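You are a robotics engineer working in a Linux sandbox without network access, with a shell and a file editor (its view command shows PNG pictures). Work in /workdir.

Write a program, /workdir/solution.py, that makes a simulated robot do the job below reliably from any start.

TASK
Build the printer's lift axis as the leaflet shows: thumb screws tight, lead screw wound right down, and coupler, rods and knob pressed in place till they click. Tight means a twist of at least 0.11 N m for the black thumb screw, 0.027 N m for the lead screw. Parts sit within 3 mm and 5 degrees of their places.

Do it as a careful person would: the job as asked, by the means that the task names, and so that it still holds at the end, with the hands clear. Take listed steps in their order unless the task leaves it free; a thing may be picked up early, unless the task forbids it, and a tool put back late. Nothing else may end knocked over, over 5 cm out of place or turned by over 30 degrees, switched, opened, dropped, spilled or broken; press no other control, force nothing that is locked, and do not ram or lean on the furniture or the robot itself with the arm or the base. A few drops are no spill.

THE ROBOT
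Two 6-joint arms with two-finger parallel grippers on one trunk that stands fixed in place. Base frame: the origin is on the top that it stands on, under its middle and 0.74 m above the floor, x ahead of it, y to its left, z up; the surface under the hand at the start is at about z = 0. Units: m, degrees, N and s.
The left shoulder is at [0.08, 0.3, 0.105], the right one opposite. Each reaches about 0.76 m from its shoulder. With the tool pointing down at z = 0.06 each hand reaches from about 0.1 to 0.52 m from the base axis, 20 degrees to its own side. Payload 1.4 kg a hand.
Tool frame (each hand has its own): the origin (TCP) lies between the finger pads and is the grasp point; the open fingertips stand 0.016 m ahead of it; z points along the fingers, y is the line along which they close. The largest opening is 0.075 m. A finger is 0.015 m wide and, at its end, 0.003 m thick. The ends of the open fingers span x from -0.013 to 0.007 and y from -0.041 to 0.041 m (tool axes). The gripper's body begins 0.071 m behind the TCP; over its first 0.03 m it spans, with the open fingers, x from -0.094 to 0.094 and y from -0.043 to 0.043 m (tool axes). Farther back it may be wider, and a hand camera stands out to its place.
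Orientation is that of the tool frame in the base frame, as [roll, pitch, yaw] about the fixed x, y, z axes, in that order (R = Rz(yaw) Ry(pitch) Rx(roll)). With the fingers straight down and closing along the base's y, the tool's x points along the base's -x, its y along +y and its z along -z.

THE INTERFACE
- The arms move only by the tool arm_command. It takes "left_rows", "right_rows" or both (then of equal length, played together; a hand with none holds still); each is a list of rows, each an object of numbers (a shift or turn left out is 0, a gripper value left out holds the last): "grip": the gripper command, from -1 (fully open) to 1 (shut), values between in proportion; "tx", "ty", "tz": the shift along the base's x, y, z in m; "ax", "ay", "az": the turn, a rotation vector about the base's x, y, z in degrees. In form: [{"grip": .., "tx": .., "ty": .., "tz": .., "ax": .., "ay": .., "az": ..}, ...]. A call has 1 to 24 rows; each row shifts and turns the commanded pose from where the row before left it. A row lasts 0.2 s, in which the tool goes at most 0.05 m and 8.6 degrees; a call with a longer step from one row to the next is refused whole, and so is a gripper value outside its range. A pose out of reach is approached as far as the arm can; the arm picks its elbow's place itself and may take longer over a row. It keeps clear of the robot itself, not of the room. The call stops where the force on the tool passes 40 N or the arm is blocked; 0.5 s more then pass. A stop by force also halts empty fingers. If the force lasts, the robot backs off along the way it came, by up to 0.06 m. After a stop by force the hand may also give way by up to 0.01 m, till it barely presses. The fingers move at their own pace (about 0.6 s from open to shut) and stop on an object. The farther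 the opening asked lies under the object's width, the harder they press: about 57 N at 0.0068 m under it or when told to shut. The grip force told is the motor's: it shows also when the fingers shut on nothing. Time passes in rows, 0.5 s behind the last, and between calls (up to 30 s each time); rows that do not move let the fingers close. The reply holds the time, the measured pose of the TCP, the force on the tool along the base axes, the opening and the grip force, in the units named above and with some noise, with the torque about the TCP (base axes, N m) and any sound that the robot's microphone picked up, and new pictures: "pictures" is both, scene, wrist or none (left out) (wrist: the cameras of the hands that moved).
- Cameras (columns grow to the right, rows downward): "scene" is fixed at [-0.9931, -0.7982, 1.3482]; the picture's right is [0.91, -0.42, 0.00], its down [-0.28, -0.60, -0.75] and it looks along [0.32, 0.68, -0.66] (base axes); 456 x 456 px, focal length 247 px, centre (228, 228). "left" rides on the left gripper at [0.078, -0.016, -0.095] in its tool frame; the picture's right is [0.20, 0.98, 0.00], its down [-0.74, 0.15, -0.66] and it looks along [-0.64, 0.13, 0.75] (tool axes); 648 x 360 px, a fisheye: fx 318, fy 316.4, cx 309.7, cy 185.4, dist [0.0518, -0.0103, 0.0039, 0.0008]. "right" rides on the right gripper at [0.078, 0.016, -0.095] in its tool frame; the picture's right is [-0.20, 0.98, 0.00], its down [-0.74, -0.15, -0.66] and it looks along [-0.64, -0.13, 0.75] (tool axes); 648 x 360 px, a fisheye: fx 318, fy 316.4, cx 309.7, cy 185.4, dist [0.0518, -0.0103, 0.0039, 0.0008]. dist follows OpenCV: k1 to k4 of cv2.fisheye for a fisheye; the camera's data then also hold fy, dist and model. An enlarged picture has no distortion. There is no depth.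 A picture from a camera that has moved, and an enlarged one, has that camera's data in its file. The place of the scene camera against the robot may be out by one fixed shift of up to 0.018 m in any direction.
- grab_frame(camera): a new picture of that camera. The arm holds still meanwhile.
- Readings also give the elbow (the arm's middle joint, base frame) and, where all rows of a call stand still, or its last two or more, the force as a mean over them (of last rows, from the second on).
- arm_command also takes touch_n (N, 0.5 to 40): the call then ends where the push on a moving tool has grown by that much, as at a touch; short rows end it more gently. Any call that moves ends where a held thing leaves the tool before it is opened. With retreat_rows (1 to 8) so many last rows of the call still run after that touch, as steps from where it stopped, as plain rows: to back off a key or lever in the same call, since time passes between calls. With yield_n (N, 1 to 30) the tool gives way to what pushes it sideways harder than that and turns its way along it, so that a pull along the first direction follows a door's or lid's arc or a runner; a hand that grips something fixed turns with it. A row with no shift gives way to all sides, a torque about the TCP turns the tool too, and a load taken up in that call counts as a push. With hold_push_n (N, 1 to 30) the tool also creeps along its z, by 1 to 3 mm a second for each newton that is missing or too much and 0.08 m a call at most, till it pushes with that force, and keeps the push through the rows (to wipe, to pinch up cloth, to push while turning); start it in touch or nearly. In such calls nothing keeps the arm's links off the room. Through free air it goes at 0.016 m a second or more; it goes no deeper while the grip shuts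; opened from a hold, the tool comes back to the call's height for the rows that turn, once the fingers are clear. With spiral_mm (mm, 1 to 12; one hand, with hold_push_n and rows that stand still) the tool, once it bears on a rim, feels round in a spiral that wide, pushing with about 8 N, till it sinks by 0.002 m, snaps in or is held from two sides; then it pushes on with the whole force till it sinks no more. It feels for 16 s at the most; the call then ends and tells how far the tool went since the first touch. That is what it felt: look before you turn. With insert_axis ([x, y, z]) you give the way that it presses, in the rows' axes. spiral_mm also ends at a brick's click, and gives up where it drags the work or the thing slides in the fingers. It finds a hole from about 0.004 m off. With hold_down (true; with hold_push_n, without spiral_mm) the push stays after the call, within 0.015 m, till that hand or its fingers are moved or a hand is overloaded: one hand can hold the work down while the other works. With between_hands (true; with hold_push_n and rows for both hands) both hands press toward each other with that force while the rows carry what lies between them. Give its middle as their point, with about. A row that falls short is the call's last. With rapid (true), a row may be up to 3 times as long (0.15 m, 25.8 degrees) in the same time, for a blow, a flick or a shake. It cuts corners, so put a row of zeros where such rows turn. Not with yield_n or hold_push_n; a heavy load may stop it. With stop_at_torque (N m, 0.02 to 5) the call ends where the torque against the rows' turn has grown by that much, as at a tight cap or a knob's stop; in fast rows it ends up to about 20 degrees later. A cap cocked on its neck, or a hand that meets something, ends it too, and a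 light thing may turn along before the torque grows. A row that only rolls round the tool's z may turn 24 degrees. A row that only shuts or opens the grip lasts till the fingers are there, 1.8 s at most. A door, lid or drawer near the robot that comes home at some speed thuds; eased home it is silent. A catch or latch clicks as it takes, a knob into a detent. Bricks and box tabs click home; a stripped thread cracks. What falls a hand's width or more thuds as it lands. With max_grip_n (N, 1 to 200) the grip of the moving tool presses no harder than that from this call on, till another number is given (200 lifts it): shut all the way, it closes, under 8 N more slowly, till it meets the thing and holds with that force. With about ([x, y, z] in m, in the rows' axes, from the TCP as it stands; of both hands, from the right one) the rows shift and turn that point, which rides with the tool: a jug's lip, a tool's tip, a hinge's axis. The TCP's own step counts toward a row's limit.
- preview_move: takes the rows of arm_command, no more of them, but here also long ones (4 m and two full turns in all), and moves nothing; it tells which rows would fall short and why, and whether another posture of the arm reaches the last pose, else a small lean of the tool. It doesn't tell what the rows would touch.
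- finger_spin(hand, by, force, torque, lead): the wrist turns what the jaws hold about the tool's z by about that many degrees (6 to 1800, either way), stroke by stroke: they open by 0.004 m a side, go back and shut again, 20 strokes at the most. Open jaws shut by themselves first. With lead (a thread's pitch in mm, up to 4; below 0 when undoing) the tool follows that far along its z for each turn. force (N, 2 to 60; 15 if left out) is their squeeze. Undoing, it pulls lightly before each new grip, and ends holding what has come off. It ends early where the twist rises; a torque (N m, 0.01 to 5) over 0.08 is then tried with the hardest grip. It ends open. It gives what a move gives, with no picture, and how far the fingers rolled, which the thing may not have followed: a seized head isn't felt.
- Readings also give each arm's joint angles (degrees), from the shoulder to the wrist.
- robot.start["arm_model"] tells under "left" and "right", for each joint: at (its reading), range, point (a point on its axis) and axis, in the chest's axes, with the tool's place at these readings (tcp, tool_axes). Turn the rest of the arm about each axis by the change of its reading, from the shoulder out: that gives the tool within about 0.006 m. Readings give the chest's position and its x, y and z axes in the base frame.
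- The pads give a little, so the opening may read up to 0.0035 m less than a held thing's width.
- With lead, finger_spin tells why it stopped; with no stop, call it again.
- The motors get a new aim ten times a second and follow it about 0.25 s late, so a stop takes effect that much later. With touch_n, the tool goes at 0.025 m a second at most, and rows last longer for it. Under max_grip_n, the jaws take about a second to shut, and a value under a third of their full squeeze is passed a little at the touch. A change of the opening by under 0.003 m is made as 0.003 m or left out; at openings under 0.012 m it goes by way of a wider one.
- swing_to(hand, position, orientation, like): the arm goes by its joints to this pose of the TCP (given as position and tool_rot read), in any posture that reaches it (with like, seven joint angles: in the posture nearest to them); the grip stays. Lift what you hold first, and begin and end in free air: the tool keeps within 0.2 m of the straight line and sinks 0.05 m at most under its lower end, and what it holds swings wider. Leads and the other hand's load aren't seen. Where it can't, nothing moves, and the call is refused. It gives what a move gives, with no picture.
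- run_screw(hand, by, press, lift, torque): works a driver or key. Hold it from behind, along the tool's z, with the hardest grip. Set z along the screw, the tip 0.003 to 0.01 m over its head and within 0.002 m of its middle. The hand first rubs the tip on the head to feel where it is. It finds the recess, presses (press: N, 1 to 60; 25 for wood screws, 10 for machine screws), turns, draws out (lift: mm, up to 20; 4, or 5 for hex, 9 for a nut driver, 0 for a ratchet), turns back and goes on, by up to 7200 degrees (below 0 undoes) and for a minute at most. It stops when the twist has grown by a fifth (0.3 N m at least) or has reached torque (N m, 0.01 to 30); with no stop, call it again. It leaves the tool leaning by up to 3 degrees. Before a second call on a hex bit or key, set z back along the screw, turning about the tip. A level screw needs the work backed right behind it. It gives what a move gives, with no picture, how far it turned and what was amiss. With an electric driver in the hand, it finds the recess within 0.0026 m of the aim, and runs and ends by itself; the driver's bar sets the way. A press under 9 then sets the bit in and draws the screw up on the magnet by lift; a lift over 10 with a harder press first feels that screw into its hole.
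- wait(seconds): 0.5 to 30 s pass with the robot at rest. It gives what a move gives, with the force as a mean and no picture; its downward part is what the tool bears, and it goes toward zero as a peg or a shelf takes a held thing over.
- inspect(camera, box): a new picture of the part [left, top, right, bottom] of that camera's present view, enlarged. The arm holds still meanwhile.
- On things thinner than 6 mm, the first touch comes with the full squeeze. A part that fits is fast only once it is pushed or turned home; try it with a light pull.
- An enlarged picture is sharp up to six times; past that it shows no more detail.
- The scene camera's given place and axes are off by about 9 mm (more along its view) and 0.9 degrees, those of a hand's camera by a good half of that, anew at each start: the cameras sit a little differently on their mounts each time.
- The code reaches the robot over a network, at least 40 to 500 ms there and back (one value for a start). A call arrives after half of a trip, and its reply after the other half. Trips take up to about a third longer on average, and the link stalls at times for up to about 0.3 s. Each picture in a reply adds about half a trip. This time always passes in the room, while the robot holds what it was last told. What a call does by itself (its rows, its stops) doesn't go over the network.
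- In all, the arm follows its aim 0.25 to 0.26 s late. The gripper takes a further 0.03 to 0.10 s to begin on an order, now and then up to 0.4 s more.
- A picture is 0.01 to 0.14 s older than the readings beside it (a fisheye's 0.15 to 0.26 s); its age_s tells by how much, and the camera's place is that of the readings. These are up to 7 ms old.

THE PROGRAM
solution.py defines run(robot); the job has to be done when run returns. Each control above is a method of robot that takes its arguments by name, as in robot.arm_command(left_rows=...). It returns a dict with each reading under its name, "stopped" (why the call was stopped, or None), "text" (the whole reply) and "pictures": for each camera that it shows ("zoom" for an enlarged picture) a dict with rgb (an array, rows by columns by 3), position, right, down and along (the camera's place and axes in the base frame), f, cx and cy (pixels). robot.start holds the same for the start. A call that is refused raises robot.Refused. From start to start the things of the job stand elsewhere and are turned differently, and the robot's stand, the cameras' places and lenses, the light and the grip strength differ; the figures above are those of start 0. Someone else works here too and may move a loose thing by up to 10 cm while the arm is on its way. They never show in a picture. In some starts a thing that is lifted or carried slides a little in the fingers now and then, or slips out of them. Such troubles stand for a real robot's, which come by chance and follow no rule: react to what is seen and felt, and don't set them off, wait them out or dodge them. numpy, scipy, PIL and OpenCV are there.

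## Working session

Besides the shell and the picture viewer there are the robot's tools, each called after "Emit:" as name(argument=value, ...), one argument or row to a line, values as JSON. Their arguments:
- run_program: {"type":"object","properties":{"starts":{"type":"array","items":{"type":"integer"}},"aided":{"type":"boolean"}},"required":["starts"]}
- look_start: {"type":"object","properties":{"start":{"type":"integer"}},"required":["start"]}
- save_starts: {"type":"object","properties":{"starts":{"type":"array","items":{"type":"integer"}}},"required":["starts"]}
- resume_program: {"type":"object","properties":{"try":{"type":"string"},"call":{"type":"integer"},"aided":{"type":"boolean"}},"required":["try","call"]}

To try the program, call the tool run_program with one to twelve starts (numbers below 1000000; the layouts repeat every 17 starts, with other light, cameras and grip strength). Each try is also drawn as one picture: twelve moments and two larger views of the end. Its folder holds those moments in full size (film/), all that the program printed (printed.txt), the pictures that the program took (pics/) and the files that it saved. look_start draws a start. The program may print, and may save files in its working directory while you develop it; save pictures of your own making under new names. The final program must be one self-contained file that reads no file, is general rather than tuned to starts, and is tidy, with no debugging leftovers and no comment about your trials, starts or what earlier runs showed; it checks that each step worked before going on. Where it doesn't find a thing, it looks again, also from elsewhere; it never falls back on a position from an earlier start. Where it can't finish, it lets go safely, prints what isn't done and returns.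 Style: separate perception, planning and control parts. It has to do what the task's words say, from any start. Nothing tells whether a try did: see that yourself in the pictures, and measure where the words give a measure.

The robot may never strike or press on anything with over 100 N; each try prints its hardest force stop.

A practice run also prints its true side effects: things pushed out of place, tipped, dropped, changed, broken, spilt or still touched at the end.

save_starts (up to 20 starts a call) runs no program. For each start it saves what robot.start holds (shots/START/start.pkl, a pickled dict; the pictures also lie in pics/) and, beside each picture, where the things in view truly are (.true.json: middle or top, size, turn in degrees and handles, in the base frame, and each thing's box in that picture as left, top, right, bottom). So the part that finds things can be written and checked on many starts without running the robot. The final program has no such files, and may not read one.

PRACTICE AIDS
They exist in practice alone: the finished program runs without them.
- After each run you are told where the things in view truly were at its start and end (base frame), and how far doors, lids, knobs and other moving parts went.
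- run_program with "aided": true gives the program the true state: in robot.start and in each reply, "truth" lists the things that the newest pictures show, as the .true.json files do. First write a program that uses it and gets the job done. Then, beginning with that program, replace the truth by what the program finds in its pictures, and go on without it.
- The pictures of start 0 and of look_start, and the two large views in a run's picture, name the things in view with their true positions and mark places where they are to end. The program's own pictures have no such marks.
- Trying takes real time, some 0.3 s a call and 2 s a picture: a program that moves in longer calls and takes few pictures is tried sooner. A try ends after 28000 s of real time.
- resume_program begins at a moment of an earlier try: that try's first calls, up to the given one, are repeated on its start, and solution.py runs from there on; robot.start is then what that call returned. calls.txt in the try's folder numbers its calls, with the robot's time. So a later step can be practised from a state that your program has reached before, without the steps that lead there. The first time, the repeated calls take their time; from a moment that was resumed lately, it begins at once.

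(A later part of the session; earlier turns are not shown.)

```bash
cd /workdir/dev; wc -l src/*; cat src/j_find.py
```

```text
   132 src/a_geometry.py
   118 src/b_shapes.py
   175 src/b_tparts.py
   183 src/c_robot.py
   266 src/d_edges.py
   177 src/e_belief.py
   430 src/f_eyes.py
   236 src/f_map.py
   217 src/g_plan.py
   461 src/g_tgrasp.py
   212 src/h_control.py
   479 src/i_skills.py
   352 src/j_find.py
   286 src/j_job.py
  3724 total


# The parts that lie loose on the table, the larger ones first, and where the stand has a hole to fit each of the others.
LOOSE = ('carriage', 'top block', 'strap', 'motor', 'knob', 'coupler', 'bushing 1', 'bushing 2', 'sleeve 1', 'sleeve 2')
RACKED = {'rod 1': seat_at(84, 0, 5), 'rod 2': seat_at(42, 0, 5), 'lead screw': seat_at(0, 0, 5),
          'screw 1': seat_at(-42, 0, 9.8), 'screw 2': seat_at(-84, 0, 9.8)}
LOOSE_IN_HOLE = spread([0.4, 0.4, 0.6], [1.3, 1.3, 0.01])
SEATED_DOUBTS = [spread(0.01, 0.01), spread([1.5, 1.5, 8], [3, 3, 4])]


class Finder:
    """Finds the parts: roughly in wide pictures from several places, then exactly in a close one."""

    def __init__(self, hands):
        self.hands, self.link, self.belief, self.eyes, self.planner = hands, hands.link, hands.belief, hands.eyes, hands.planner
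        self.sightings, self.shots, self.glances, self.table = {hand: [] for hand in HANDS}, [], [], None
        self.disturbed, self.rolling, self.table_ends = set(), {}, (-np.inf, np.inf)

    def survey(self):
        """Learns the arms' errors and roughly what stands where, and finds the stand and its parts."""
        for hand in HANDS:
            self.hands.rise(hand)
        self.shots = self.look_round()
        if 'foot' not in self.belief.local:
            self.shots += self.look_round(-12)
        if 'foot' not in self.belief.local:
            raise Setback('the foot is not to be seen')
        for hand in HANDS:
            self.calibrate(hand, 4)
        self.table = TableMap(self.belief, self.shots, known=['foot'])
        for name in ('stand', *LOOSE):
            for pose in self.candidates(self.table, name)[:1]:
                self.belief.put(name, 'base', pose, spread(5, 5))
        self.map_clutter()
        for hand in HANDS:
            self.calibrate(hand, 8)
        self.table = TableMap(self.belief, self.shots, known=['foot'])
        self.table_ends = self.table.ends()
        self.pin_down(['stand'])
        self.empty_stand()
        self.seek(RACKED)

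    def take_stock(self):
        """Finds the loose parts exactly, and maps what else stands on the table."""
        self.pin_down(LOOSE)
        self.seek(SEATS)
        if not set(SEATS) <= set(self.belief.local):
            self.shots = self.look_round()
            self.table = TableMap(self.belief, self.shots, known=['foot'])
            self.seek(SEATS)
        self.map_clutter()
        TRACE('survey', shots=self.shots)
        self.shots, self.table = [], None

    def pin_down(self, names):
        """Looks closely at those of some parts that are roughly known, from left to right."""
        for name in sorted(set(names) & set(self.belief.parts()), key=lambda name: -self.belief.pose(name)[1, 3]):
            self.find_among(name, self.candidates(self.table, name, self.belief.pose(name)[:3, 3]))

    def seek(self, names):
        """Looks for those of some parts that are not yet known."""
        for name in names:
            if name not in self.belief.local:
                self.find_among(name, self.candidates(self.table, name))

    def map_clutter(self):
        """Takes all but the known parts as clutter, and the room above the stand too till its long parts are known."""
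        self.planner.clutter = [Clutter(TableMap(self.belief, self.shots, known=self.belief.parts()))]
        self.thin_clutter(self.glances)
        if 'stand' in self.belief.local and not any(is_long(name) for name in self.belief.parts()):
            self.planner.clutter.append(Block(self.belief.pose('stand'), (0.11, 0.022, 0.18)))

    def thin_clutter(self, shots):
        """Drops what has left its place since it was mapped."""
        if shots:
            self.planner.clutter[0].thin(TableMap(self.belief, shots, known=self.belief.parts()))

    def look_over(self, spot):
        """Wide pictures of the table round a spot, from three places."""
        tried, shots = [], []
        for hand in filter(None, (self.view_of(spot, tried, (0.28, 0.33, 0.4), (50, 62, 74)) for _ in range(3))):
            self.hands.open_if_free(hand)
            shots.append(self.eyes.shot(hand))
        return shots

    def look_round(self, turned=0):
        """Wide pictures of the whole table from high above it."""
        shots = []
        for hand in HANDS[::-1]:
            self.hands.park(OTHER[hand])
            if not self.sightings[hand]:
                self.eyes.measure_fingers(hand)
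            for posture in SURVEY_POSTURES:
                self.hands.assume(hand, posture + [turned, 0, 0, 0, 0, 0])
                self.hands.open_if_free(hand)
                shots.append(self.eyes.shot(hand))
                if len(self.sightings[hand]) < 8:
                    self.sight_foot(hand, shots[-1].view)
        return shots

    def sight_foot(self, hand, view=None):
        if self.sightings[hand]:
            seen = self.eyes.measure(hand, 'foot', least_support=0.55)
        else:
            seen = self.eyes.spot_foot(hand, view or self.eyes.wide(hand))
        if seen:
            self.sightings[hand].append(self.belief.true_joints(hand))

    def calibrate(self, hand, count):
        """Looks at the foot from postures unlike those so far, till it has been seen so often."""
        target, tried = apply(self.belief.pose('foot'), 0.02 * Z), list(self.sightings[hand])
        while len(self.sightings[hand]) < count and len(tried) < count + 6:
            self.hands.park(OTHER[hand])
            q, cost = self.planner.lookouts(hand, target, (0.2, 0.26, 0.32, 0.39, 0.46), (40, 52, 64, 76), berth=0.0295)
            if not self.hands.take_post(hand, q, cost - (cdist(q, tried).min(1) / 25 if tried else 0)):
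                break
            tried.append(self.belief.true_joints(hand))
            self.sight_foot(hand)

    def rests(self, name):
        """The ways a part may lie: one with flat sides lies as it was laid out till it has gone missing."""
        return resting_poses(name)[:1 if symmetry_of(name) and name not in self.disturbed else None]

    def candidates(self, table, name, near=None, least_merit=0.22):
        """Poses at which the map suggests a part and nothing else is known; parts lie near their kit's foot or stand."""
        racked = name in RACKED and 'stand' in self.belief.local
        if near is None:
            near = (self.belief.pose('stand') @ RACKED[name] if racked else self.belief.pose('foot'))[:3, 3]
        blocks, found, long = TRUNK + self.belief.blocks(name), [], is_long(name)
        for merit, pose in (BarMap(self.belief, table.shots, self.planner.clutter[:1] + TRUNK).candidates(name) if long
                            else table.candidates(name, self.rests(name), least_merit)):
            heart = apply(pose, heart_of(name))
            room = min(block.distance(np.array([[*heart[:2], block.pose[2, 3]]]))[0] for block in blocks)
            if (long or room > 0.004) and self.table_ends[0] < heart[1] < self.table_ends[1]:
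                found.append(((1.5 if racked else 0.5) * norm(heart - near) - merit, pose))
        return [pose for _, pose in sorted(found, key=lambda candidate: candidate[0])]

    def find_among(self, name, poses):
        """Looks closely at the likeliest of some poses; true when the part is found."""
        if any((self.trace_bar if is_long(name) else self.examine)(name, pose) for pose in poses[:3]):
            return True
        self.belief.forget(name)
        return False

    def examine(self, name, pose):
        """Looks for a part at about this pose, from up to two places."""
        heart, tried = apply(pose, heart_of(name)), []
        for _ in range(2):
            self.belief.put(name, 'base', pose, spread(5, 5))
            hand = self.view_of(heart, tried, (0.17, 0.21, 0.26, 0.32) if reach_of(name) < 0.1 else (0.28, 0.34))
            if hand and (self.recognise(hand, name, pose) or self.glance(hand, name, heart)):
                return True
        return False

    def recognise(self, hand, name, pose):
        """Makes sure of a part that is thought to lie at about this pose in a camera's view."""
        yaw = yaw_of(pose) if symmetry_of(name) and lean_of(pose) < 1 else 0.0
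        self.belief.put(name, 'base', on_table(*apply(pose, heart_of(name))[:2], yaw), spread([5, 5, 0.3], 0.05))
        before = self.belief.snapshot()
        if self.eyes.identify(hand, name, self.rests(name), 0.72 if kind_of(name) == 'screw' else 0.55):
            self.note_rolling(hand, name)
            if name != 'coupler' or self.tell_ends(name):
                return True
        else:
            self.belief.go_back(before)
        self.belief.forget(name)
        return False

    def trace_bar(self, name, pose):
        """Makes sure of a long part that is thought to lie or lean at about this pose, from two sides."""
        doubts, tried, seen = [spread([size, size, 2 * size], [size, size, 0.01], heart_of(name)) for size in (0.5, 5)], [], []
        self.belief.put(name, 'base', pose, doubts[1] / 3)
        while len(seen) < 3 and seen.count(True) < 2 and seen.count(False) < 2:
            hand = self.view_of(apply(self.belief.pose(name), heart_of(name)), tried, (0.24, 0.29, 0.34))
            seen.append(hand and self.eyes.track([hand], name, doubts))
        if seen.count(True) == 2:
            self.note_rolling(hand, name)
            return self.tell_ends(name)
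        return False

    def note_rolling(self, hand, name):
        """Looks twice at a part that can roll, and notes its speed if it does."""
        self.rolling.pop(name, None)
        places, times = [], []
        for pause in (0.5, 2.5) if can_roll(name, self.belief.pose(name)) else ():
            self.link.call('wait', seconds=pause)
            if self.eyes.track([hand], name, resting_doubts(name, self.belief.pose(name))[1:]):
                places.append(apply(self.belief.pose(name), heart_of(name)) * [1, 1, 0])
                times.append(self.link.clock())
        TRACE('roll', name=name, way=np.diff(places, axis=0) * 1e3 if places else None, took=np.diff(times))
        if len(places) == 2 and norm(places[1] - places[0]) > 0.001:
            self.rolling[name] = (places[1] - places[0]) / (times[1] - times[0]), times[1]

    def anticipate(self, name):
        """Takes a rolling part to lie where it will be when a hand gets to it."""
        if name in self.rolling:
            speed, seen = self.rolling.pop(name)
            pose = moved(self.belief.pose(name), speed * min(90, self.link.clock() + 15 - seen))
            self.belief.put(name, 'base', pose, resting_doubts(name, pose)[1])

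    def glance(self, hand, name, near):
        """Looks round a spot for a part that has rolled or been pushed away from it."""
        self.glances = [*self.glances[-5:], self.eyes.shot(hand)]
        table = TableMap(self.belief, self.glances[-1:], known=self.belief.parts())
        poses = [pose for pose in self.candidates(table, name, near, 0.4) if 0.008 < norm(apply(pose, heart_of(name)) - near) < 0.2]
        return any(self.recognise(hand, name, pose) for pose in poses[:2])

    def tell_ends(self, name):
        """Tells a part's ends apart by its bores, band or thread; true once that is done."""
        tried = []
        for _ in range(3):
            pose = self.belief.pose(name)
            views = ((0.22, 0.27, 0.33), (42, 54, 66)) if is_long(name) else ((0.15, 0.19, 0.24, 0.3), (22, 32, 42, 54, 70), pose[:3, 2])
            hand = self.view_of(apply(pose, heart_of(name)), tried, *views)
            if hand and self.eyes.track([hand], name, resting_doubts(name, pose)):
                as_thought = self.eyes.ends_as_thought(hand, name)
                if as_thought is False:
                    self.belief.reframe(name, end_for_end(name))
                if as_thought is not None:
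                    return True
        return False

    def view_of(self, target, tried, distances, elevations=(42, 54, 66), along=None):
        """Points the handier camera at a spot from a place not yet tried; gives its hand."""
        for hand in sorted(HANDS, key=lambda hand: norm(target - shoulder(hand))):
            self.hands.park(OTHER[hand])
            q, cost = self.planner.lookouts(hand, target, distances, elevations, tried=tried, along=along)
            if self.hands.take_post(hand, q, cost):
                tried.append(self.belief.pose(camera_of(hand))[:3, 3])
                return hand
        return None

    def empty_stand(self):
        """Finds which parts stand in the stand's holes."""
        if 'stand' not in self.belief.local:
            return
        tried, unsure = [], list(RACKED)
        for _ in range(3):
            hand = self.view_of(apply(self.belief.pose('stand'), 0.1 * Z), tried, (0.28, 0.33, 0.38), (26, 34, 42),
                                self.belief.pose('stand')[:3, 1])
            stand = hand and self.belief.relative(camera_of(hand), 'stand')[0]
            view = hand and self.eyes.close(hand, apply(stand, list(itertools.product((-0.115, 0.115), (-0.025, 0.025), (0, 0.18)))))
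            if not view or not self.eyes.measure(hand, 'stand', view):
                continue
            if len(unsure) == len(RACKED):
                self.eyes.orient_stand(hand, view, [RACKED['rod 1'], RACKED['rod 2']])
            for name in list(unsure):
                self.belief.put(name, 'stand', RACKED[name], LOOSE_IN_HOLE)
                seen = self.eyes.measure(hand, name, view)
                if not seen:
                    self.belief.forget(name)
                if seen or seen is False and kind_of(name) == 'screw':
                    unsure.remove(name)
            if not unsure:
                break

    def sight(self, name, doubts=None):
        """Looks at a part where it should be, from up to three places; gives the hand that saw it, or None."""
        tried, denied = [], 0
        distances = (0.17, 0.21, 0.26, 0.32) if reach_of(name) < 0.08 else (0.26, 0.32, 0.38)
        while len(tried) < 3 and denied < 2:
            pose = self.belief.pose(name)
            hand = self.view_of(apply(pose, heart_of(name)), tried, distances, (22, 34, 46, 58))
            if not hand:
                break
            if self.belief.parent[name] != 'base':
                self.eyes.track([hand], self.belief.parent[name], resting_doubts('foot', np.eye(4)))
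            seen = self.eyes.track([hand], name, doubts or resting_doubts(name, pose))
            if seen:
                return hand
            denied += seen is False
        return None

    def gauge(self, name, cameras):
        """Measures how high the lead screw stands by the end of its thread; true once that is done."""
        tried = []
        for attempt in range(4):
            if attempt:
                cameras = [self.view_of(apply(self.belief.pose(name), THREAD_END * Z), tried, (0.18, 0.23, 0.29), (12, 22, 34))]
            for hand in filter(None, cameras):
                rise = self.eyes.thread_rise(hand, name, -0.016, 0.04) if self.eyes.measure(hand, name) else None
                if rise is not None:
                    self.belief.reframe(name, shift(z=rise))
                    return True
        return False

    def refind(self, name):
        """Finds a part that was missed: where it was, with what it stands in, or elsewhere."""
        parent = self.belief.parent.get(name)
        if parent in ('foot', 'stand') and not self.sight(parent):
            self.search(parent)
        if parent != 'base':
            found = parent and self.sight(name, SEATED_DOUBTS if parent == 'foot' else None)
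        elif apply(self.belief.pose(name), corners_of(shape_of(name)))[:, 2].min() > 0.008:
            found = False
        else:
            found = self.chase(name) if can_roll(name, self.belief.pose(name)) else self.sight(name)
        if not found:
            self.search(name)

    def chase(self, name):
        """Looks for a part that may have rolled, where it was and round about; true when it is found."""
        pose = self.belief.pose(name)
        try:
            return self.find_among(name, [pose])
        finally:
            if name not in self.belief.local:
                self.belief.put(name, 'base', pose, resting_doubts(name, pose)[-1])

    def search(self, name):
        """Finds a part anew, and with it the parts that it carries."""
        self.disturbed.add(name)
        if name not in self.belief.local:
            return self.scour(name, None, 0.065)
        last = self.belief.pose(name)
        riders = {rider: self.belief.local[rider] for rider in self.belief.parts() if self.belief.parent[rider] == name}
        tallest = max([0.065] + [apply(pose, top_of(rider))[2] for rider, pose in riders.items()])
        for part in (name, *riders):
            self.belief.forget(part)
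        try:
            self.scour(name, apply(last, heart_of(name)) * [1, 1, 0], tallest)
        finally:
            if name in ('foot', 'stand'):
                if name not in self.belief.local:
                    self.belief.put(name, 'base', last, resting_doubts(name, last)[1])
                self.belief.reframe(name, turn(Z, 180 * (self.belief.pose(name)[:3, 0] @ last[:3, 0] < 0)))
            for rider, pose in riders.items():
                self.belief.put(rider, name, pose, LOOSE_IN_HOLE)

    def scour(self, name, last, height):
        """Searches round the place where a part was last, then the whole table; the arms stay above its height."""
        clutter = self.planner.clutter
        try:
            for everywhere in (False, False, True) if last is not None else (True,):
                keep_off = [] if last is None else [Block(shift(*last), (*[0.12 + reach_of(name)] * 2, height), True)]
                if everywhere:
                    self.planner.clutter = clutter + keep_off + [Block(shift(0.3, 0, 0), (1, 1, 0.065))]
                    shots = self.look_round()
                else:
                    self.planner.clutter = clutter + keep_off
                    shots = self.look_over(last)
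                self.planner.clutter = clutter + keep_off if height > 0.07 else clutter
                poses = self.candidates(TableMap(self.belief, shots, known=self.belief.parts()), name, last) if shots else []
                least_gap = -np.inf if last is None else 0.018 if is_long(name) and not everywhere else 0.0
                gap_at = lambda pose: clutter[0].distance(apply(pose, heart_of(name))[None] * [1, 1, 0])[0]
                if self.find_among(name, [pose for pose in poses if gap_at(pose) > least_gap]):
                    if last is None:
                        clutter[0].erase(blocks_of(name, self.belief.pose(name)), 0.02)
                    return
        finally:
            self.planner.clutter = clutter
        raise Setback(f'the {name} is not to be found')
```

```bash
cd /workdir/dev; cat src/f_eyes.py
```

```text
def picture_pose(picture):
    axes = np.array([picture['right'], picture['down'], picture['along']], float).T
    return frame(Rotation.from_matrix(axes).as_matrix(), picture['position'])


def table_tint(rgb):
    """The tones of the table's wood under a camera's colour cast."""
    tones = tones_of(cv2.blur(rgb, (5, 5)))[::4, ::4].reshape(-1, 3)
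    wood = (tones[:, 0] > 0.05) & (tones[:, 0] < 0.45) & (tones[:, 1] < -0.25) & (tones[:, 1] > -0.8) & (tones[:, 2] > 3.8)
    return np.median(tones[wood, :2], 0) if wood.sum() > 50 else np.array([0.22, -0.45])


# A finger's silhouette as its camera sees it: ends (x, y from the pad, z) in mm, side, samples.
FINGER_EDGES = [((4.9, 3.12, 15.1), (4.9, 7.54, -9.3), 1, 18), ((4.9, 7.54, -9.3), (4.9, 23.6, -47.7), 1, 26),
                ((4.9, 23.6, -47.7), (4.9, 23.4, -56.0), 1, 4), ((3.9, 0, 16.6), (-7.1, 0, 16.6), -1, 8),
                ((-7.1, 0, 16.6), (-36.4, 1.7, -14.4), -1, 22), ((-36.4, 1.7, -14.4), (-57.5, 3.0, -39.4), -1, 12)]


def finger_outline(opening, T):
    points, tangents, inside_first = [], [], []
    for side in (1, -1):
        for *ends, outward, count in FINGER_EDGES:
            a, b = ((np.array(end) * MM + [0, opening / 2, 0]) * [1, side, 1] for end in ends)
            p, t = along_line(a, b, norm(b - a) / count)
            across = np.cross(apply(T, p), t @ T[:3, :3].T) @ T[:3, :3]
            points.append(p)
            tangents.append(t)
            inside_first.append(across[:, 1] * side * outward > 0)
    first = np.concatenate(inside_first)
    return Outline(np.vstack(points), np.vstack(tangents), np.where(first, 'dark', ''),
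                   np.where(first, '', 'dark'), np.zeros(len(first)), np.ones(len(first)))


class Shot:
    """A wide picture with the readings of both arms at that time."""

    def __init__(self, hand, view, belief, link):
        self.hand, self.view = hand, view
        self.readings = {side: (belief.reading[side].copy(), belief.play[side].copy(), link.opening(side)) for side in HANDS}


def ring_strengths(view, face, radii):
    """How plain an edge runs round the middle of a flat face, at each of these radii."""
    around, across = np.radians(np.arange(0, 360, 6)), np.arange(-0.6, 0.61, 0.15) * MM
    radius = np.add.outer(radii, across).reshape(-1, 1)
    points = np.stack(np.broadcast_arrays(radius * np.cos(around), radius * np.sin(around), 0.0), -1)
    light = np.log(view.sample(view.project(apply(face, points))) + 12).reshape(len(radii), len(across), -1, 3)
    return np.percentile(np.linalg.norm(light[:, 4:] - light[:, :-4], axis=-1).max(1), 40, axis=1)


def end_face(name, pose):
    """The frame of the end of a part that is turned to the camera, and whether that is its top; None if it is seen edge on."""
    is_top = inverse(pose)[2, 3] > 0
    face = pose @ shift(*top_of(name) * is_top)
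    return (face, is_top) if abs(unit(inverse(face)[:3, 3])[2]) > 0.3 else None


def shows_wrong_end(view, name, pose):
    """Whether the bore of the knob, or the nut or bearing of a bar, shows that it lies the other way up than at this pose."""
    end = name in ('knob', *BARS) and end_face(name, pose)
    if not end:
        return False
    face, is_top = end
    rings = np.array([view.project(apply(face, along_circle((0, 0), radius * MM, 0, 1)[0])) for radius in (7.7, 13.5)])
    if not view.holds(rings[0]).all():
        return False
    if name == 'knob':
        return is_top and ring_strengths(view, face, np.array([4.4]) * MM)[0] > 0.17
    inner, outer = likeness(main_solid(name).colour, view.tones(view.sample(rings))).mean(1)
    return inner > 0.5 if is_top else inner < 0.5 * outer - 0.1


def shaft_light(view, pose, heights, bodies):
    """The brightness of a rod or the lead screw in stripes (rows) at these heights along it, and where it can be seen."""
    around = np.radians(heading(inverse(pose)[:3, 3]) + np.arange(-50, 51, 10))[:, None]
    points = apply(pose, np.stack(np.broadcast_arrays(3.8 * MM * np.cos(around), 3.8 * MM * np.sin(around), heights), -1))
    pixels = view.project(points)
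    seen = trace(bodies, unit(points.reshape(-1, 3)))[0].reshape(points.shape[:2]) > np.linalg.norm(points, axis=-1) - 0.002
    return np.log(view.sample(pixels).mean(-1) + 10), seen & view.holds(pixels)


def ripple_strengths(heights, light, seen):
    """How plain the ripple of the lead screw's thread is at these heights along it; NaN where it is hidden."""
    window = (int(round(RIPPLE / (heights[1] - heights[0]))), 1)
    wave = light * np.exp(2j * np.pi * heights / RIPPLE)
    strength = np.hypot(*(cv2.blur(cv2.blur(part, window), window) for part in (wave.real.copy(), wave.imag.copy())))
    seen = cv2.erode(seen.astype(np.uint8), np.ones((3, 2 * window[0])))
    return np.where(seen.sum(0) > 2, (strength * seen).sum(0) / np.maximum(seen.sum(0), 1), np.nan)


LEAST_SAMPLES = 18


class Eyes:
    """Takes pictures with the hands' cameras and measures things in them."""

    def __init__(self, link, belief):
        self.link, self.belief = link, belief
        self.tint, self.lens = {}, {}
        for hand in HANDS:
            picture = link.robot.start['pictures'][hand]
            self.tint[hand] = table_tint(picture['rgb'])
            self.lens[hand] = View(picture, self.tint[hand])
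            mount = inverse(link.read_pose(hand)) @ picture_pose(picture)
            belief.put(camera_of(hand), hand, mount, spread(4, 0.45))
            belief.constrain('base', hand, link.read_pose(hand), np.linalg.inv(spread(9, 90)))

    def wide(self, hand):
        return View(self.link.picture(hand), self.tint[hand])

    def shot(self, hand):
        return Shot(hand, self.wide(hand), self.belief, self.link)

    def close(self, hand, points):
        """An enlarged picture that holds these points of the camera's frame, or None."""
        lens = self.lens[hand]
        pixels = lens.project(points)
        low, high = pixels.min(0) - 4, pixels.max(0) + 4
        grow = np.maximum(0, np.maximum(54, 0.7 * (high - low).max()) - (high - low)) / 2
        low, high = np.maximum(low - grow, 0), np.minimum(high + grow, [lens.width, lens.height])
        if (high - low).min() < 20 or (points[:, 2] < 0.02).all():
            return None
        return View(self.link.picture(hand, [int(v) for v in (*low, *high)]), self.tint[hand])

    def surroundings(self, hand, name):
        """The other parts near a part, and the fingers, in a camera's frame."""
        to_camera = inverse(self.belief.pose(camera_of(hand)))
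        centre = apply(to_camera @ self.belief.pose(name), middle_of(name))
        reach = norm(np.subtract(*bounds(shape_of(name)))) / 2
        others = []
        for other in self.belief.parts():
            if other != name:
                T = to_camera @ self.belief.pose(other)
                at = apply(T, middle_of(other))
                apart = norm(at - unit(centre) * np.clip(at @ unit(centre), 0, norm(centre) + 0.1))
                if apart < reach + norm(np.subtract(*bounds(shape_of(other)))) / 2:
                    others.append((shape_of(other), T))
        return others, [(finger_bodies(self.link.opening(h)), to_camera @ self.belief.pose(h)) for h in HANDS]

    def outliner(self, hand, name):
        solids, around = shape_of(name), self.surroundings(hand, name)
        spacing = np.clip(norm(np.subtract(*bounds(solids))) / 45, 0.001, 0.0035)
        return lambda T: visible_outline(solids, T, spacing, *around)

    def fit(self, hand, name, view, outline_at, least_support):
        guess, J, prior = self.belief.relative(camera_of(hand), name)
        prior = 1.004 * prior + spread(0.08, 0.06)
        fit = self.fitted(hand, name, view, outline_at, guess, prior)
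        twist = to_twist(inverse(guess) @ fit.pose)
        surprise = float(np.sqrt(twist @ np.linalg.solve(prior, twist)))
        if kind_of(name) == 'screw' and self.belief.parent[name] == 'base':
            least_support = max(least_support, 0.66)
        good = fit.support >= least_support and surprise < 7 if fit.samples >= LEAST_SAMPLES else None
        TRACE('fit', hand=hand, name=name, view=view, outline_at=outline_at, guess=guess, prior=prior, fit=fit, surprise=surprise, good=good)
        if good:
            cap = np.linalg.solve(np.eye(6) + fit.information @ (0.004 * prior), fit.information)
            self.belief.absorb(J, prior, twist, cap)
        return good

    def framed(self, hand, name, points=None):
        """An enlarged picture of the place where a part, or these points of it, should be."""
        T, _, covariance = self.belief.relative(camera_of(hand), name)
        margin = min(0.04, 0.004 + 2 * np.sqrt(np.trace(covariance[:3, :3]) / 2))
        points = corners_of(shape_of(name)) if points is None else points
        return self.close(hand, (apply(T, points)[:, None] + margin * np.vstack([np.eye(3), -np.eye(3)])).reshape(-1, 3))

    def measure(self, hand, name, view=None, least_support=0.45):
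        """Looks at a part where it should be; tells whether it is there, or None if that place is hidden."""
        outline_at, T = self.outliner(hand, name), self.belief.relative(camera_of(hand), name)[0]
        outline = outline_at(T)
        in_view = edge_motion(view or self.lens[hand], outline, T)[3]
        if in_view.sum() < LEAST_SAMPLES:
            return None
        view = view or self.framed(hand, name, outline.points[in_view])
        return view and self.fit(hand, name, view, outline_at, least_support)

    def track(self, hands, name, doubts):
        """Measures a part that may have moved by one of these growing amounts."""
        self.belief.loosen(name, doubts[0])
        results = [self.measure(hand, name) for hand in hands]
        if True in results or False not in results:
            return True in results or None
        return any(self.hunt(hands, name, doubt) for doubt in doubts[1:])

    def guesses(self, hands, name, doubt):
        """Pictures of all the room that a doubt leaves a part, and changes of its pose that suit one of them, best first."""
        before = self.belief.snapshot()
        self.belief.loosen(name, doubt)
        views = [(hand, self.framed(hand, name), self.outliner(hand, name)) for hand in hands]
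        views = [view for view in views if view[1]]
        self.belief.go_back(before)
        sizes, axes = np.linalg.eigh(doubt)
        draws = np.random.default_rng(0).standard_normal((30, 6)) * np.linspace(0, 1.3, 30)[:, None] ** 0.5
        trials = []
        for draw, (hand, view, outline_at) in zip(draws, itertools.cycle(views)):
            pose = self.belief.relative(camera_of(hand), name)[0]
            fit = self.trial(hand, name, view, outline_at, from_twist(axes @ (np.sqrt(np.abs(sizes)) * draw)), doubt / 4)
            trials.append((fit.merit(), inverse(pose) @ fit.pose, hand))
        return views, sorted(trials, key=lambda trial: -trial[0])

    def remeasure(self, name, change, doubt, views, first, least_support):
        """Changes a part's pose in the belief and measures it from there in each view, that of one hand first."""
        self.belief.reframe(name, change)
        self.belief.loosen(name, doubt)
        return [self.measure(hand, name, view, least_support) for hand, view, _ in sorted(views, key=lambda view: view[0] != first)]

    def hunt(self, hands, name, doubt):
        """Fits a part from many poses within a doubt, in all the cameras, and keeps the best."""
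        views, trials = self.guesses(hands, name, doubt)
        for merit, change, first in trials[:3]:
            TRACE('hunt', name=name, merit=merit, change=(to_twist(change) * [1e3, 1e3, 1e3, 57.3, 57.3, 57.3]).round(1))
            before = self.belief.snapshot()
            results = self.remeasure(name, change, doubt / 4, views, first, 0.5)
            if merit > 0.5 and True in results and (False not in results or merit > 0.65):
                return True
            self.belief.go_back(before)
        return False

    def track_held(self, hands, name, doubts, wary):
        """Measures a part that may have slid in the fingers by a little or by much; tells whether its pose is sure."""
        self.belief.loosen(name, doubts[0])
        before, held = self.belief.snapshot(), self.belief.local[name]
        results = [self.measure(hand, name, least_support=0.38 if is_long(name) and self.belief.parent[name] == hand else 0.55)
                   for hand in hands]
        change = inverse(held) @ self.belief.local[name]
        if False not in results and not wary and norm(change[:3, 3]) < 0.003 and lean_of(change) < 2 and not self.slippage(name):
            return True
        outcomes = [self.belief.snapshot()]
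        self.belief.go_back(before)
        views, trials = self.guesses(hands, name, doubts[1])
        for hand, _, _ in views:
            for _, change, _ in [trial for trial in trials if trial[2] == hand][:3]:
                before = self.belief.snapshot()
                self.remeasure(name, change, doubts[1] / 9, views, hand, 0.3)
                outcomes.append(self.belief.snapshot())
                self.belief.go_back(before)
        merits = []
        for outcome in outcomes:
            self.belief.go_back(outcome)
            merits.append(self.agreement(name, views) - 0.04 * bool(merits))
        TRACE('held', name=name, merits=np.round(merits, 2), changes=[(to_twist(inverse(held) @ o['local'][name]) * [1e3, 1e3, 1e3, 57.3, 57.3, 57.3]).round().astype(int).tolist() for o in outcomes])
        self.belief.go_back(outcomes[int(np.argmax(merits))])
        slipped = self.slippage(name)
        if slipped:
            return all(self.remeasure(name, shift(z=-slipped), doubts[1] / 9, [(hand, None, None) for hand in hands], hands[0], 0.4))
        return max(merits) > 0.4

    def slippage(self, name):
        """How much lower than the belief has it a long part hangs in the fingers; 0 if that is little."""
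        hand = self.belief.parent[name]
        if name == 'lead screw':
            drop = -(self.thread_rise(hand, name, -0.062, 0.02) or 0.0)
            return drop * (abs(drop) > 0.0035)
        view = is_long(name) and self.framed(hand, name)
        if not view:
            return 0.0
        outline_at, pinch = self.outliner(hand, name), apply(inverse(self.belief.local[name]), PINCH)
        drops = np.arange(-0.012, top_of(name)[2] - pinch[2] + 0.003, 0.003)
        fits = [self.trial(hand, name, view, outline_at, shift(z=-drop), spread([0.3, 0.3, 1.5], [0.2, 1, 0.1], pinch + drop * Z), 0.0)
                for drop in drops]
        found = np.array([(fit.support - 0.4) * fit.samples for fit in fits])
        TRACE('slippage', name=name, found=found.round().astype(int).tolist())
        return drops[found.argmax()] * (found.max() > found[np.abs(drops) < 0.004].max(initial=-99) + 5)

    def agreement(self, name, views):
        """How well a part's believed pose suits all these views together."""
        fits = [self.trial(hand, name, view, outline_at, np.eye(4), spread(0.1, 0.1), 0.0) for hand, view, outline_at in views]
        return sum(fit.support * fit.samples for fit in fits) / (15 + sum(fit.samples for fit in fits))

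    def trial(self, hand, name, view, outline_at, change, doubt, unsure=1.0):
        """Fits a part as if it stood changed from where the belief has it, and leaves the belief as it is."""
        pose, _, covariance = self.belief.relative(camera_of(hand), name)
        return self.fitted(hand, name, view, outline_at, pose @ change, unsure * carried(inverse(change), covariance) + doubt)

    def fitted(self, hand, name, view, outline_at, guess, prior):
        """A fit of a part's edges; that of a loose part counts less if it can't be right."""
        fit = fit_edges(view, outline_at, guess, prior, roughness_of(name))
        if self.belief.parent.get(name) == 'base':
            if shows_wrong_end(view, name, fit.pose) or kind_of(name) == 'screw' and self.intrudes(hand, name, fit.pose):
                fit.support *= 0.4
        return fit

    def intrudes(self, hand, name, pose):
        """Whether a part at this pose in a camera would reach into another."""
        balls = part_balls(name)
        centres = apply(self.belief.pose(camera_of(hand)) @ pose, balls[:, :3])
        return any((block.distance(centres) - balls[:, 3]).min() < -0.0035 for block in self.belief.blocks(name))

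    def identify(self, hand, name, rests, least_support):
        """Finds in which of some ways a part rests, where the belief holds only the spot under its heart."""
        spot, reach = self.belief.relative(camera_of(hand), name)[0], reach_of(name) + 0.008
        tallest = max(apply(rest, corners_of(shape_of(name)))[:, 2].max() for rest in rests)
        view = self.close(hand, apply(spot, np.array(list(itertools.product((-1, 1), (-1, 1), (0, 1)))) * [reach, reach, tallest]))
        if view is None:
            return False
        outline_at = self.outliner(hand, name)
        trials = self.resting_trials(hand, name, view, outline_at, rests, [(0, 0)])
        if 0.2 < trials[0][0] < 0.85 and reach < 0.04:
            trials += self.resting_trials(hand, name, view, outline_at, rests, np.array([(9, 0), (-9, 0), (0, 9), (0, -9)]) * MM)
            trials.sort(key=lambda trial: -trial[0])
        if 0.2 < trials[0][0] < 0.65 and len(rests) > 1:
            trials += self.leaning_trials(hand, name, view, outline_at, [change for _, change, _ in trials[:5]])
        TRACE('identify', name=name, merits=sorted([(round(t[0], 2), round(lean_of(t[1])), round(yaw_of(t[1]))) for t in trials])[::-1][:4])
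        merit, change, doubt = max(trials, key=lambda trial: trial[0])
        self.belief.reframe(name, change)
        self.belief.loosen(name, doubt)
        return merit > least_support - 0.15 and self.measure(hand, name, view, least_support)

    def resting_trials(self, hand, name, view, outline_at, rests, offsets):
        """Fits of a part in these ways of resting, begun so far from its spot: merit, pose and doubt, best first."""
        spot, trials = self.belief.relative(camera_of(hand), name)[0], []
        for rest, offset in itertools.product(rests, offsets):
            yaws = yaws_of(name, rest, 30)
            doubt = carried(inverse(rest), spread(0.1, [0.1, 0.1, 13 if len(yaws) > 1 else 0.1]))
            doubt += spread(0.1, [0.1, 2 * is_lying(rest) + 0.1, 0.1], heart_of(name))
            for yaw in yaws:
                fit = self.trial(hand, name, view, outline_at, on_table(*offset, yaw) @ rest, doubt)
                found = inverse(spot) @ fit.pose
                place = apply(found, heart_of(name))[:2] * any(offset)
                turned = yaw_of(found @ inverse(rest)) if len(yaws) > 1 else 0.0
                trials.append((fit.merit() - 0.06 * (lean_of(rest) > 150), on_table(*place, turned) @ rest, doubt / 3))
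        return sorted(trials, key=lambda trial: -trial[0])

    def leaning_trials(self, hand, name, view, outline_at, changes):
        """Fits of a part that may be propped up on something, near these ways of resting."""
        spot, heart, trials = self.belief.relative(camera_of(hand), name)[0], shift(*heart_of(name)), []
        for change, tip in itertools.product(changes, ((X, 14), (X, -14), (Y, 14), (Y, -14))):
            guess = shift(z=0.004) @ change @ heart @ frame(change[:3, :3].T @ turn(*tip)[:3, :3] @ change[:3, :3]) @ inverse(heart)
            fit = self.trial(hand, name, view, outline_at, guess, spread(3, 8, heart_of(name)))
            if fit.merit() > 0.62:
                trials.append((fit.merit() - 0.12, inverse(spot) @ fit.pose, spread(2, 3, heart_of(name))))
        return trials

    def orient_stand(self, hand, view, holes):
        """Turns the stand in the belief so that its wide holes lie at the end where the rods are."""
        stand, fingers = self.belief.relative(camera_of(hand), 'stand')[0], self.surroundings(hand, 'stand')[1]
        outline_at = lambda T: visible_outline(shape_of('rod'), T, 0.003, [(shape_of('stand'), stand)], fingers)
        ways = [np.eye(4), turn(Z, 180)]
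        fits = [[fit_edges(view, outline_at, stand @ way @ hole, LOOSE_IN_HOLE) for hole in holes] for way in ways]
        TRACE('orient', merits=[[(round(fit.support, 2), fit.samples) for fit in these] for these in fits])
        self.belief.reframe('stand', ways[int(np.argmax([sum((fit.support - 0.35) * fit.samples for fit in these) for these in fits]))])

    def read_bore(self, hand, name):
        """Looks into an end of the coupler: whether its wide bore is at the upper end of its frame; None if unclear."""
        end = end_face(name, self.belief.relative(camera_of(hand), name)[0])
        view = end and self.framed(hand, name)
        if not view:
            return None
        narrow, wide = ring_strengths(view, end[0], np.array([3.5, 5.0]) * MM)
        TRACE('bore', narrow=narrow, wide=wide)
        if max(narrow, wide) < 0.17 or 0.45 < wide / narrow < 0.8:
            return None
        return bool((wide > 0.6 * narrow) == end[1])

    def read_shaft(self, hand, name, heights):
        """The light on a long part at heights along it and where it can be seen, or None."""
        view, (others, fingers) = self.framed(hand, name, np.outer(heights[::50], Z)), self.surroundings(hand, name)
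        return view and shaft_light(view, self.belief.relative(camera_of(hand), name)[0], heights, others + fingers)

    def read_thread(self, hand, name, heights):
        shaft = self.read_shaft(hand, name, heights)
        return shaft and ripple_strengths(heights, *shaft)

    def band_is_high(self, hand, name):
        """Whether a rod's dark band lies at the upper end of its frame; None if unclear."""
        shaft = self.read_shaft(hand, name, np.arange(0, top_of(name)[2], 0.0002))
        if shaft is None:
            return None
        light = np.where(shaft[1].mean(0) > 0.7, np.percentile(shaft[0], 85, axis=0), np.nan)
        stretches = sliding_window_view(light, 20).max(1) - np.nanmedian(np.r_[light, 4.0])
        low, high = stretches[:60].min(), stretches[-60:].min()
        TRACE('band', low=low, high=high)
        return bool(high == np.fmin(low, high)) if np.fmin(low, high) < -0.6 and not abs(low - high) < 0.4 else None

    def thread_rise(self, hand, name, least, most):
        """How much higher the lead screw's thread ends than the belief has it; None if that can't be seen."""
        rises = np.arange(least, most, 0.0001)
        strength = self.read_thread(hand, name, THREAD_END + rises)
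        if strength is None or np.isfinite(strength).sum() < 200:
            return None
        level = 0.35 * np.nanpercentile(strength, 88)
        end = int(np.cumsum(np.nan_to_num(np.clip(strength / level - 1, -1, 1))).argmax())
        below, above = strength[max(0, end - 60):end - 10], strength[end + 15:end + 65]
        TRACE('thread', rise=rises[end] * 1e3, level=level, below=below.sum() / 50, above=above.sum() / 50)
        return rises[end] if len(below) == len(above) == 50 and below.mean() > 3 * above.mean() else None

    def thread_is_low(self, hand, name):
        """Whether the lead screw's thread lies at the lower end of its frame; None if unclear."""
        strength = self.read_thread(hand, name, np.arange(0, top_of(name)[2], 0.0001))
        low, high = (np.nan, np.nan) if strength is None else (strength[50:350].mean(), strength[-350:-50].mean())
        return bool(low > high) if max(low, high) > 2.5 * min(low, high) else None

    def ends_as_thought(self, hand, name):
        return {'coupler': self.read_bore, 'rod': self.band_is_high, 'lead screw': self.thread_is_low}[kind_of(name)](hand, name)

    def teal_patches(self, hand, view):
        """Rays to the teal patches of a wide picture that are as large as the foot, largest first."""
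        teal = likeness('teal', view.tones(cv2.blur(view.smooth, (3, 3)))) > 0.5
        _, _, stats, centres = cv2.connectedComponentsWithStats(teal.astype(np.uint8))
        camera, rays = self.belief.pose(camera_of(hand)), view.rays(centres[1:])
        falling = -rays @ camera[2, :3]
        distances = (camera[2, 3] - 0.02) / np.maximum(falling, 1e-3)
        areas = stats[1:, 4] * (distances / view.focal[0]) ** 2 * (falling > 0.5)
        return [rays[i] * distances[i] for i in np.argsort(-areas)[:2] if 0.003 < areas[i] < 0.02]

    def spot_foot(self, hand, view):
        """Finds the foot in a wide picture while the arm's errors are not yet known."""
        camera = camera_of(hand)
        for patch in self.teal_patches(hand, view):
            before, new = self.belief.snapshot(), 'foot' not in self.belief.local
            if new:
                self.belief.put('foot', 'base', shift(*apply(self.belief.pose(camera), patch)[:2]), spread([80, 80, 0.1], 0.05))
            T = self.belief.relative(camera, 'foot')[0]
            sight, miss = unit(patch @ T[:3, :3]), unit(patch) * norm(apply(T, 0.02 * Z)) - apply(T, 0.02 * Z)
            if norm(miss) < 0.09:
                across = np.zeros((6, 6))
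                across[:3, :3] = (np.eye(3) - np.outer(sight, sight)) / 0.005 ** 2
                self.belief.constrain(camera, 'foot', moved(T, miss), across)
                if self.identify(hand, 'foot', [np.eye(4)], 0.62) if new else self.measure(hand, 'foot', least_support=0.62):
                    return True
            self.belief.go_back(before)
        return False

    def measure_fingers(self, hand):
        opening = self.link.opening(hand)
        T = inverse(self.belief.local[camera_of(hand)])
        view = self.close(hand, apply(T, finger_outline(opening, T).points * [1, 1.15, 1] + [0, 0, 0.006]))
        return self.fit(hand, hand, view, lambda T: finger_outline(opening, T), 0.5)
```

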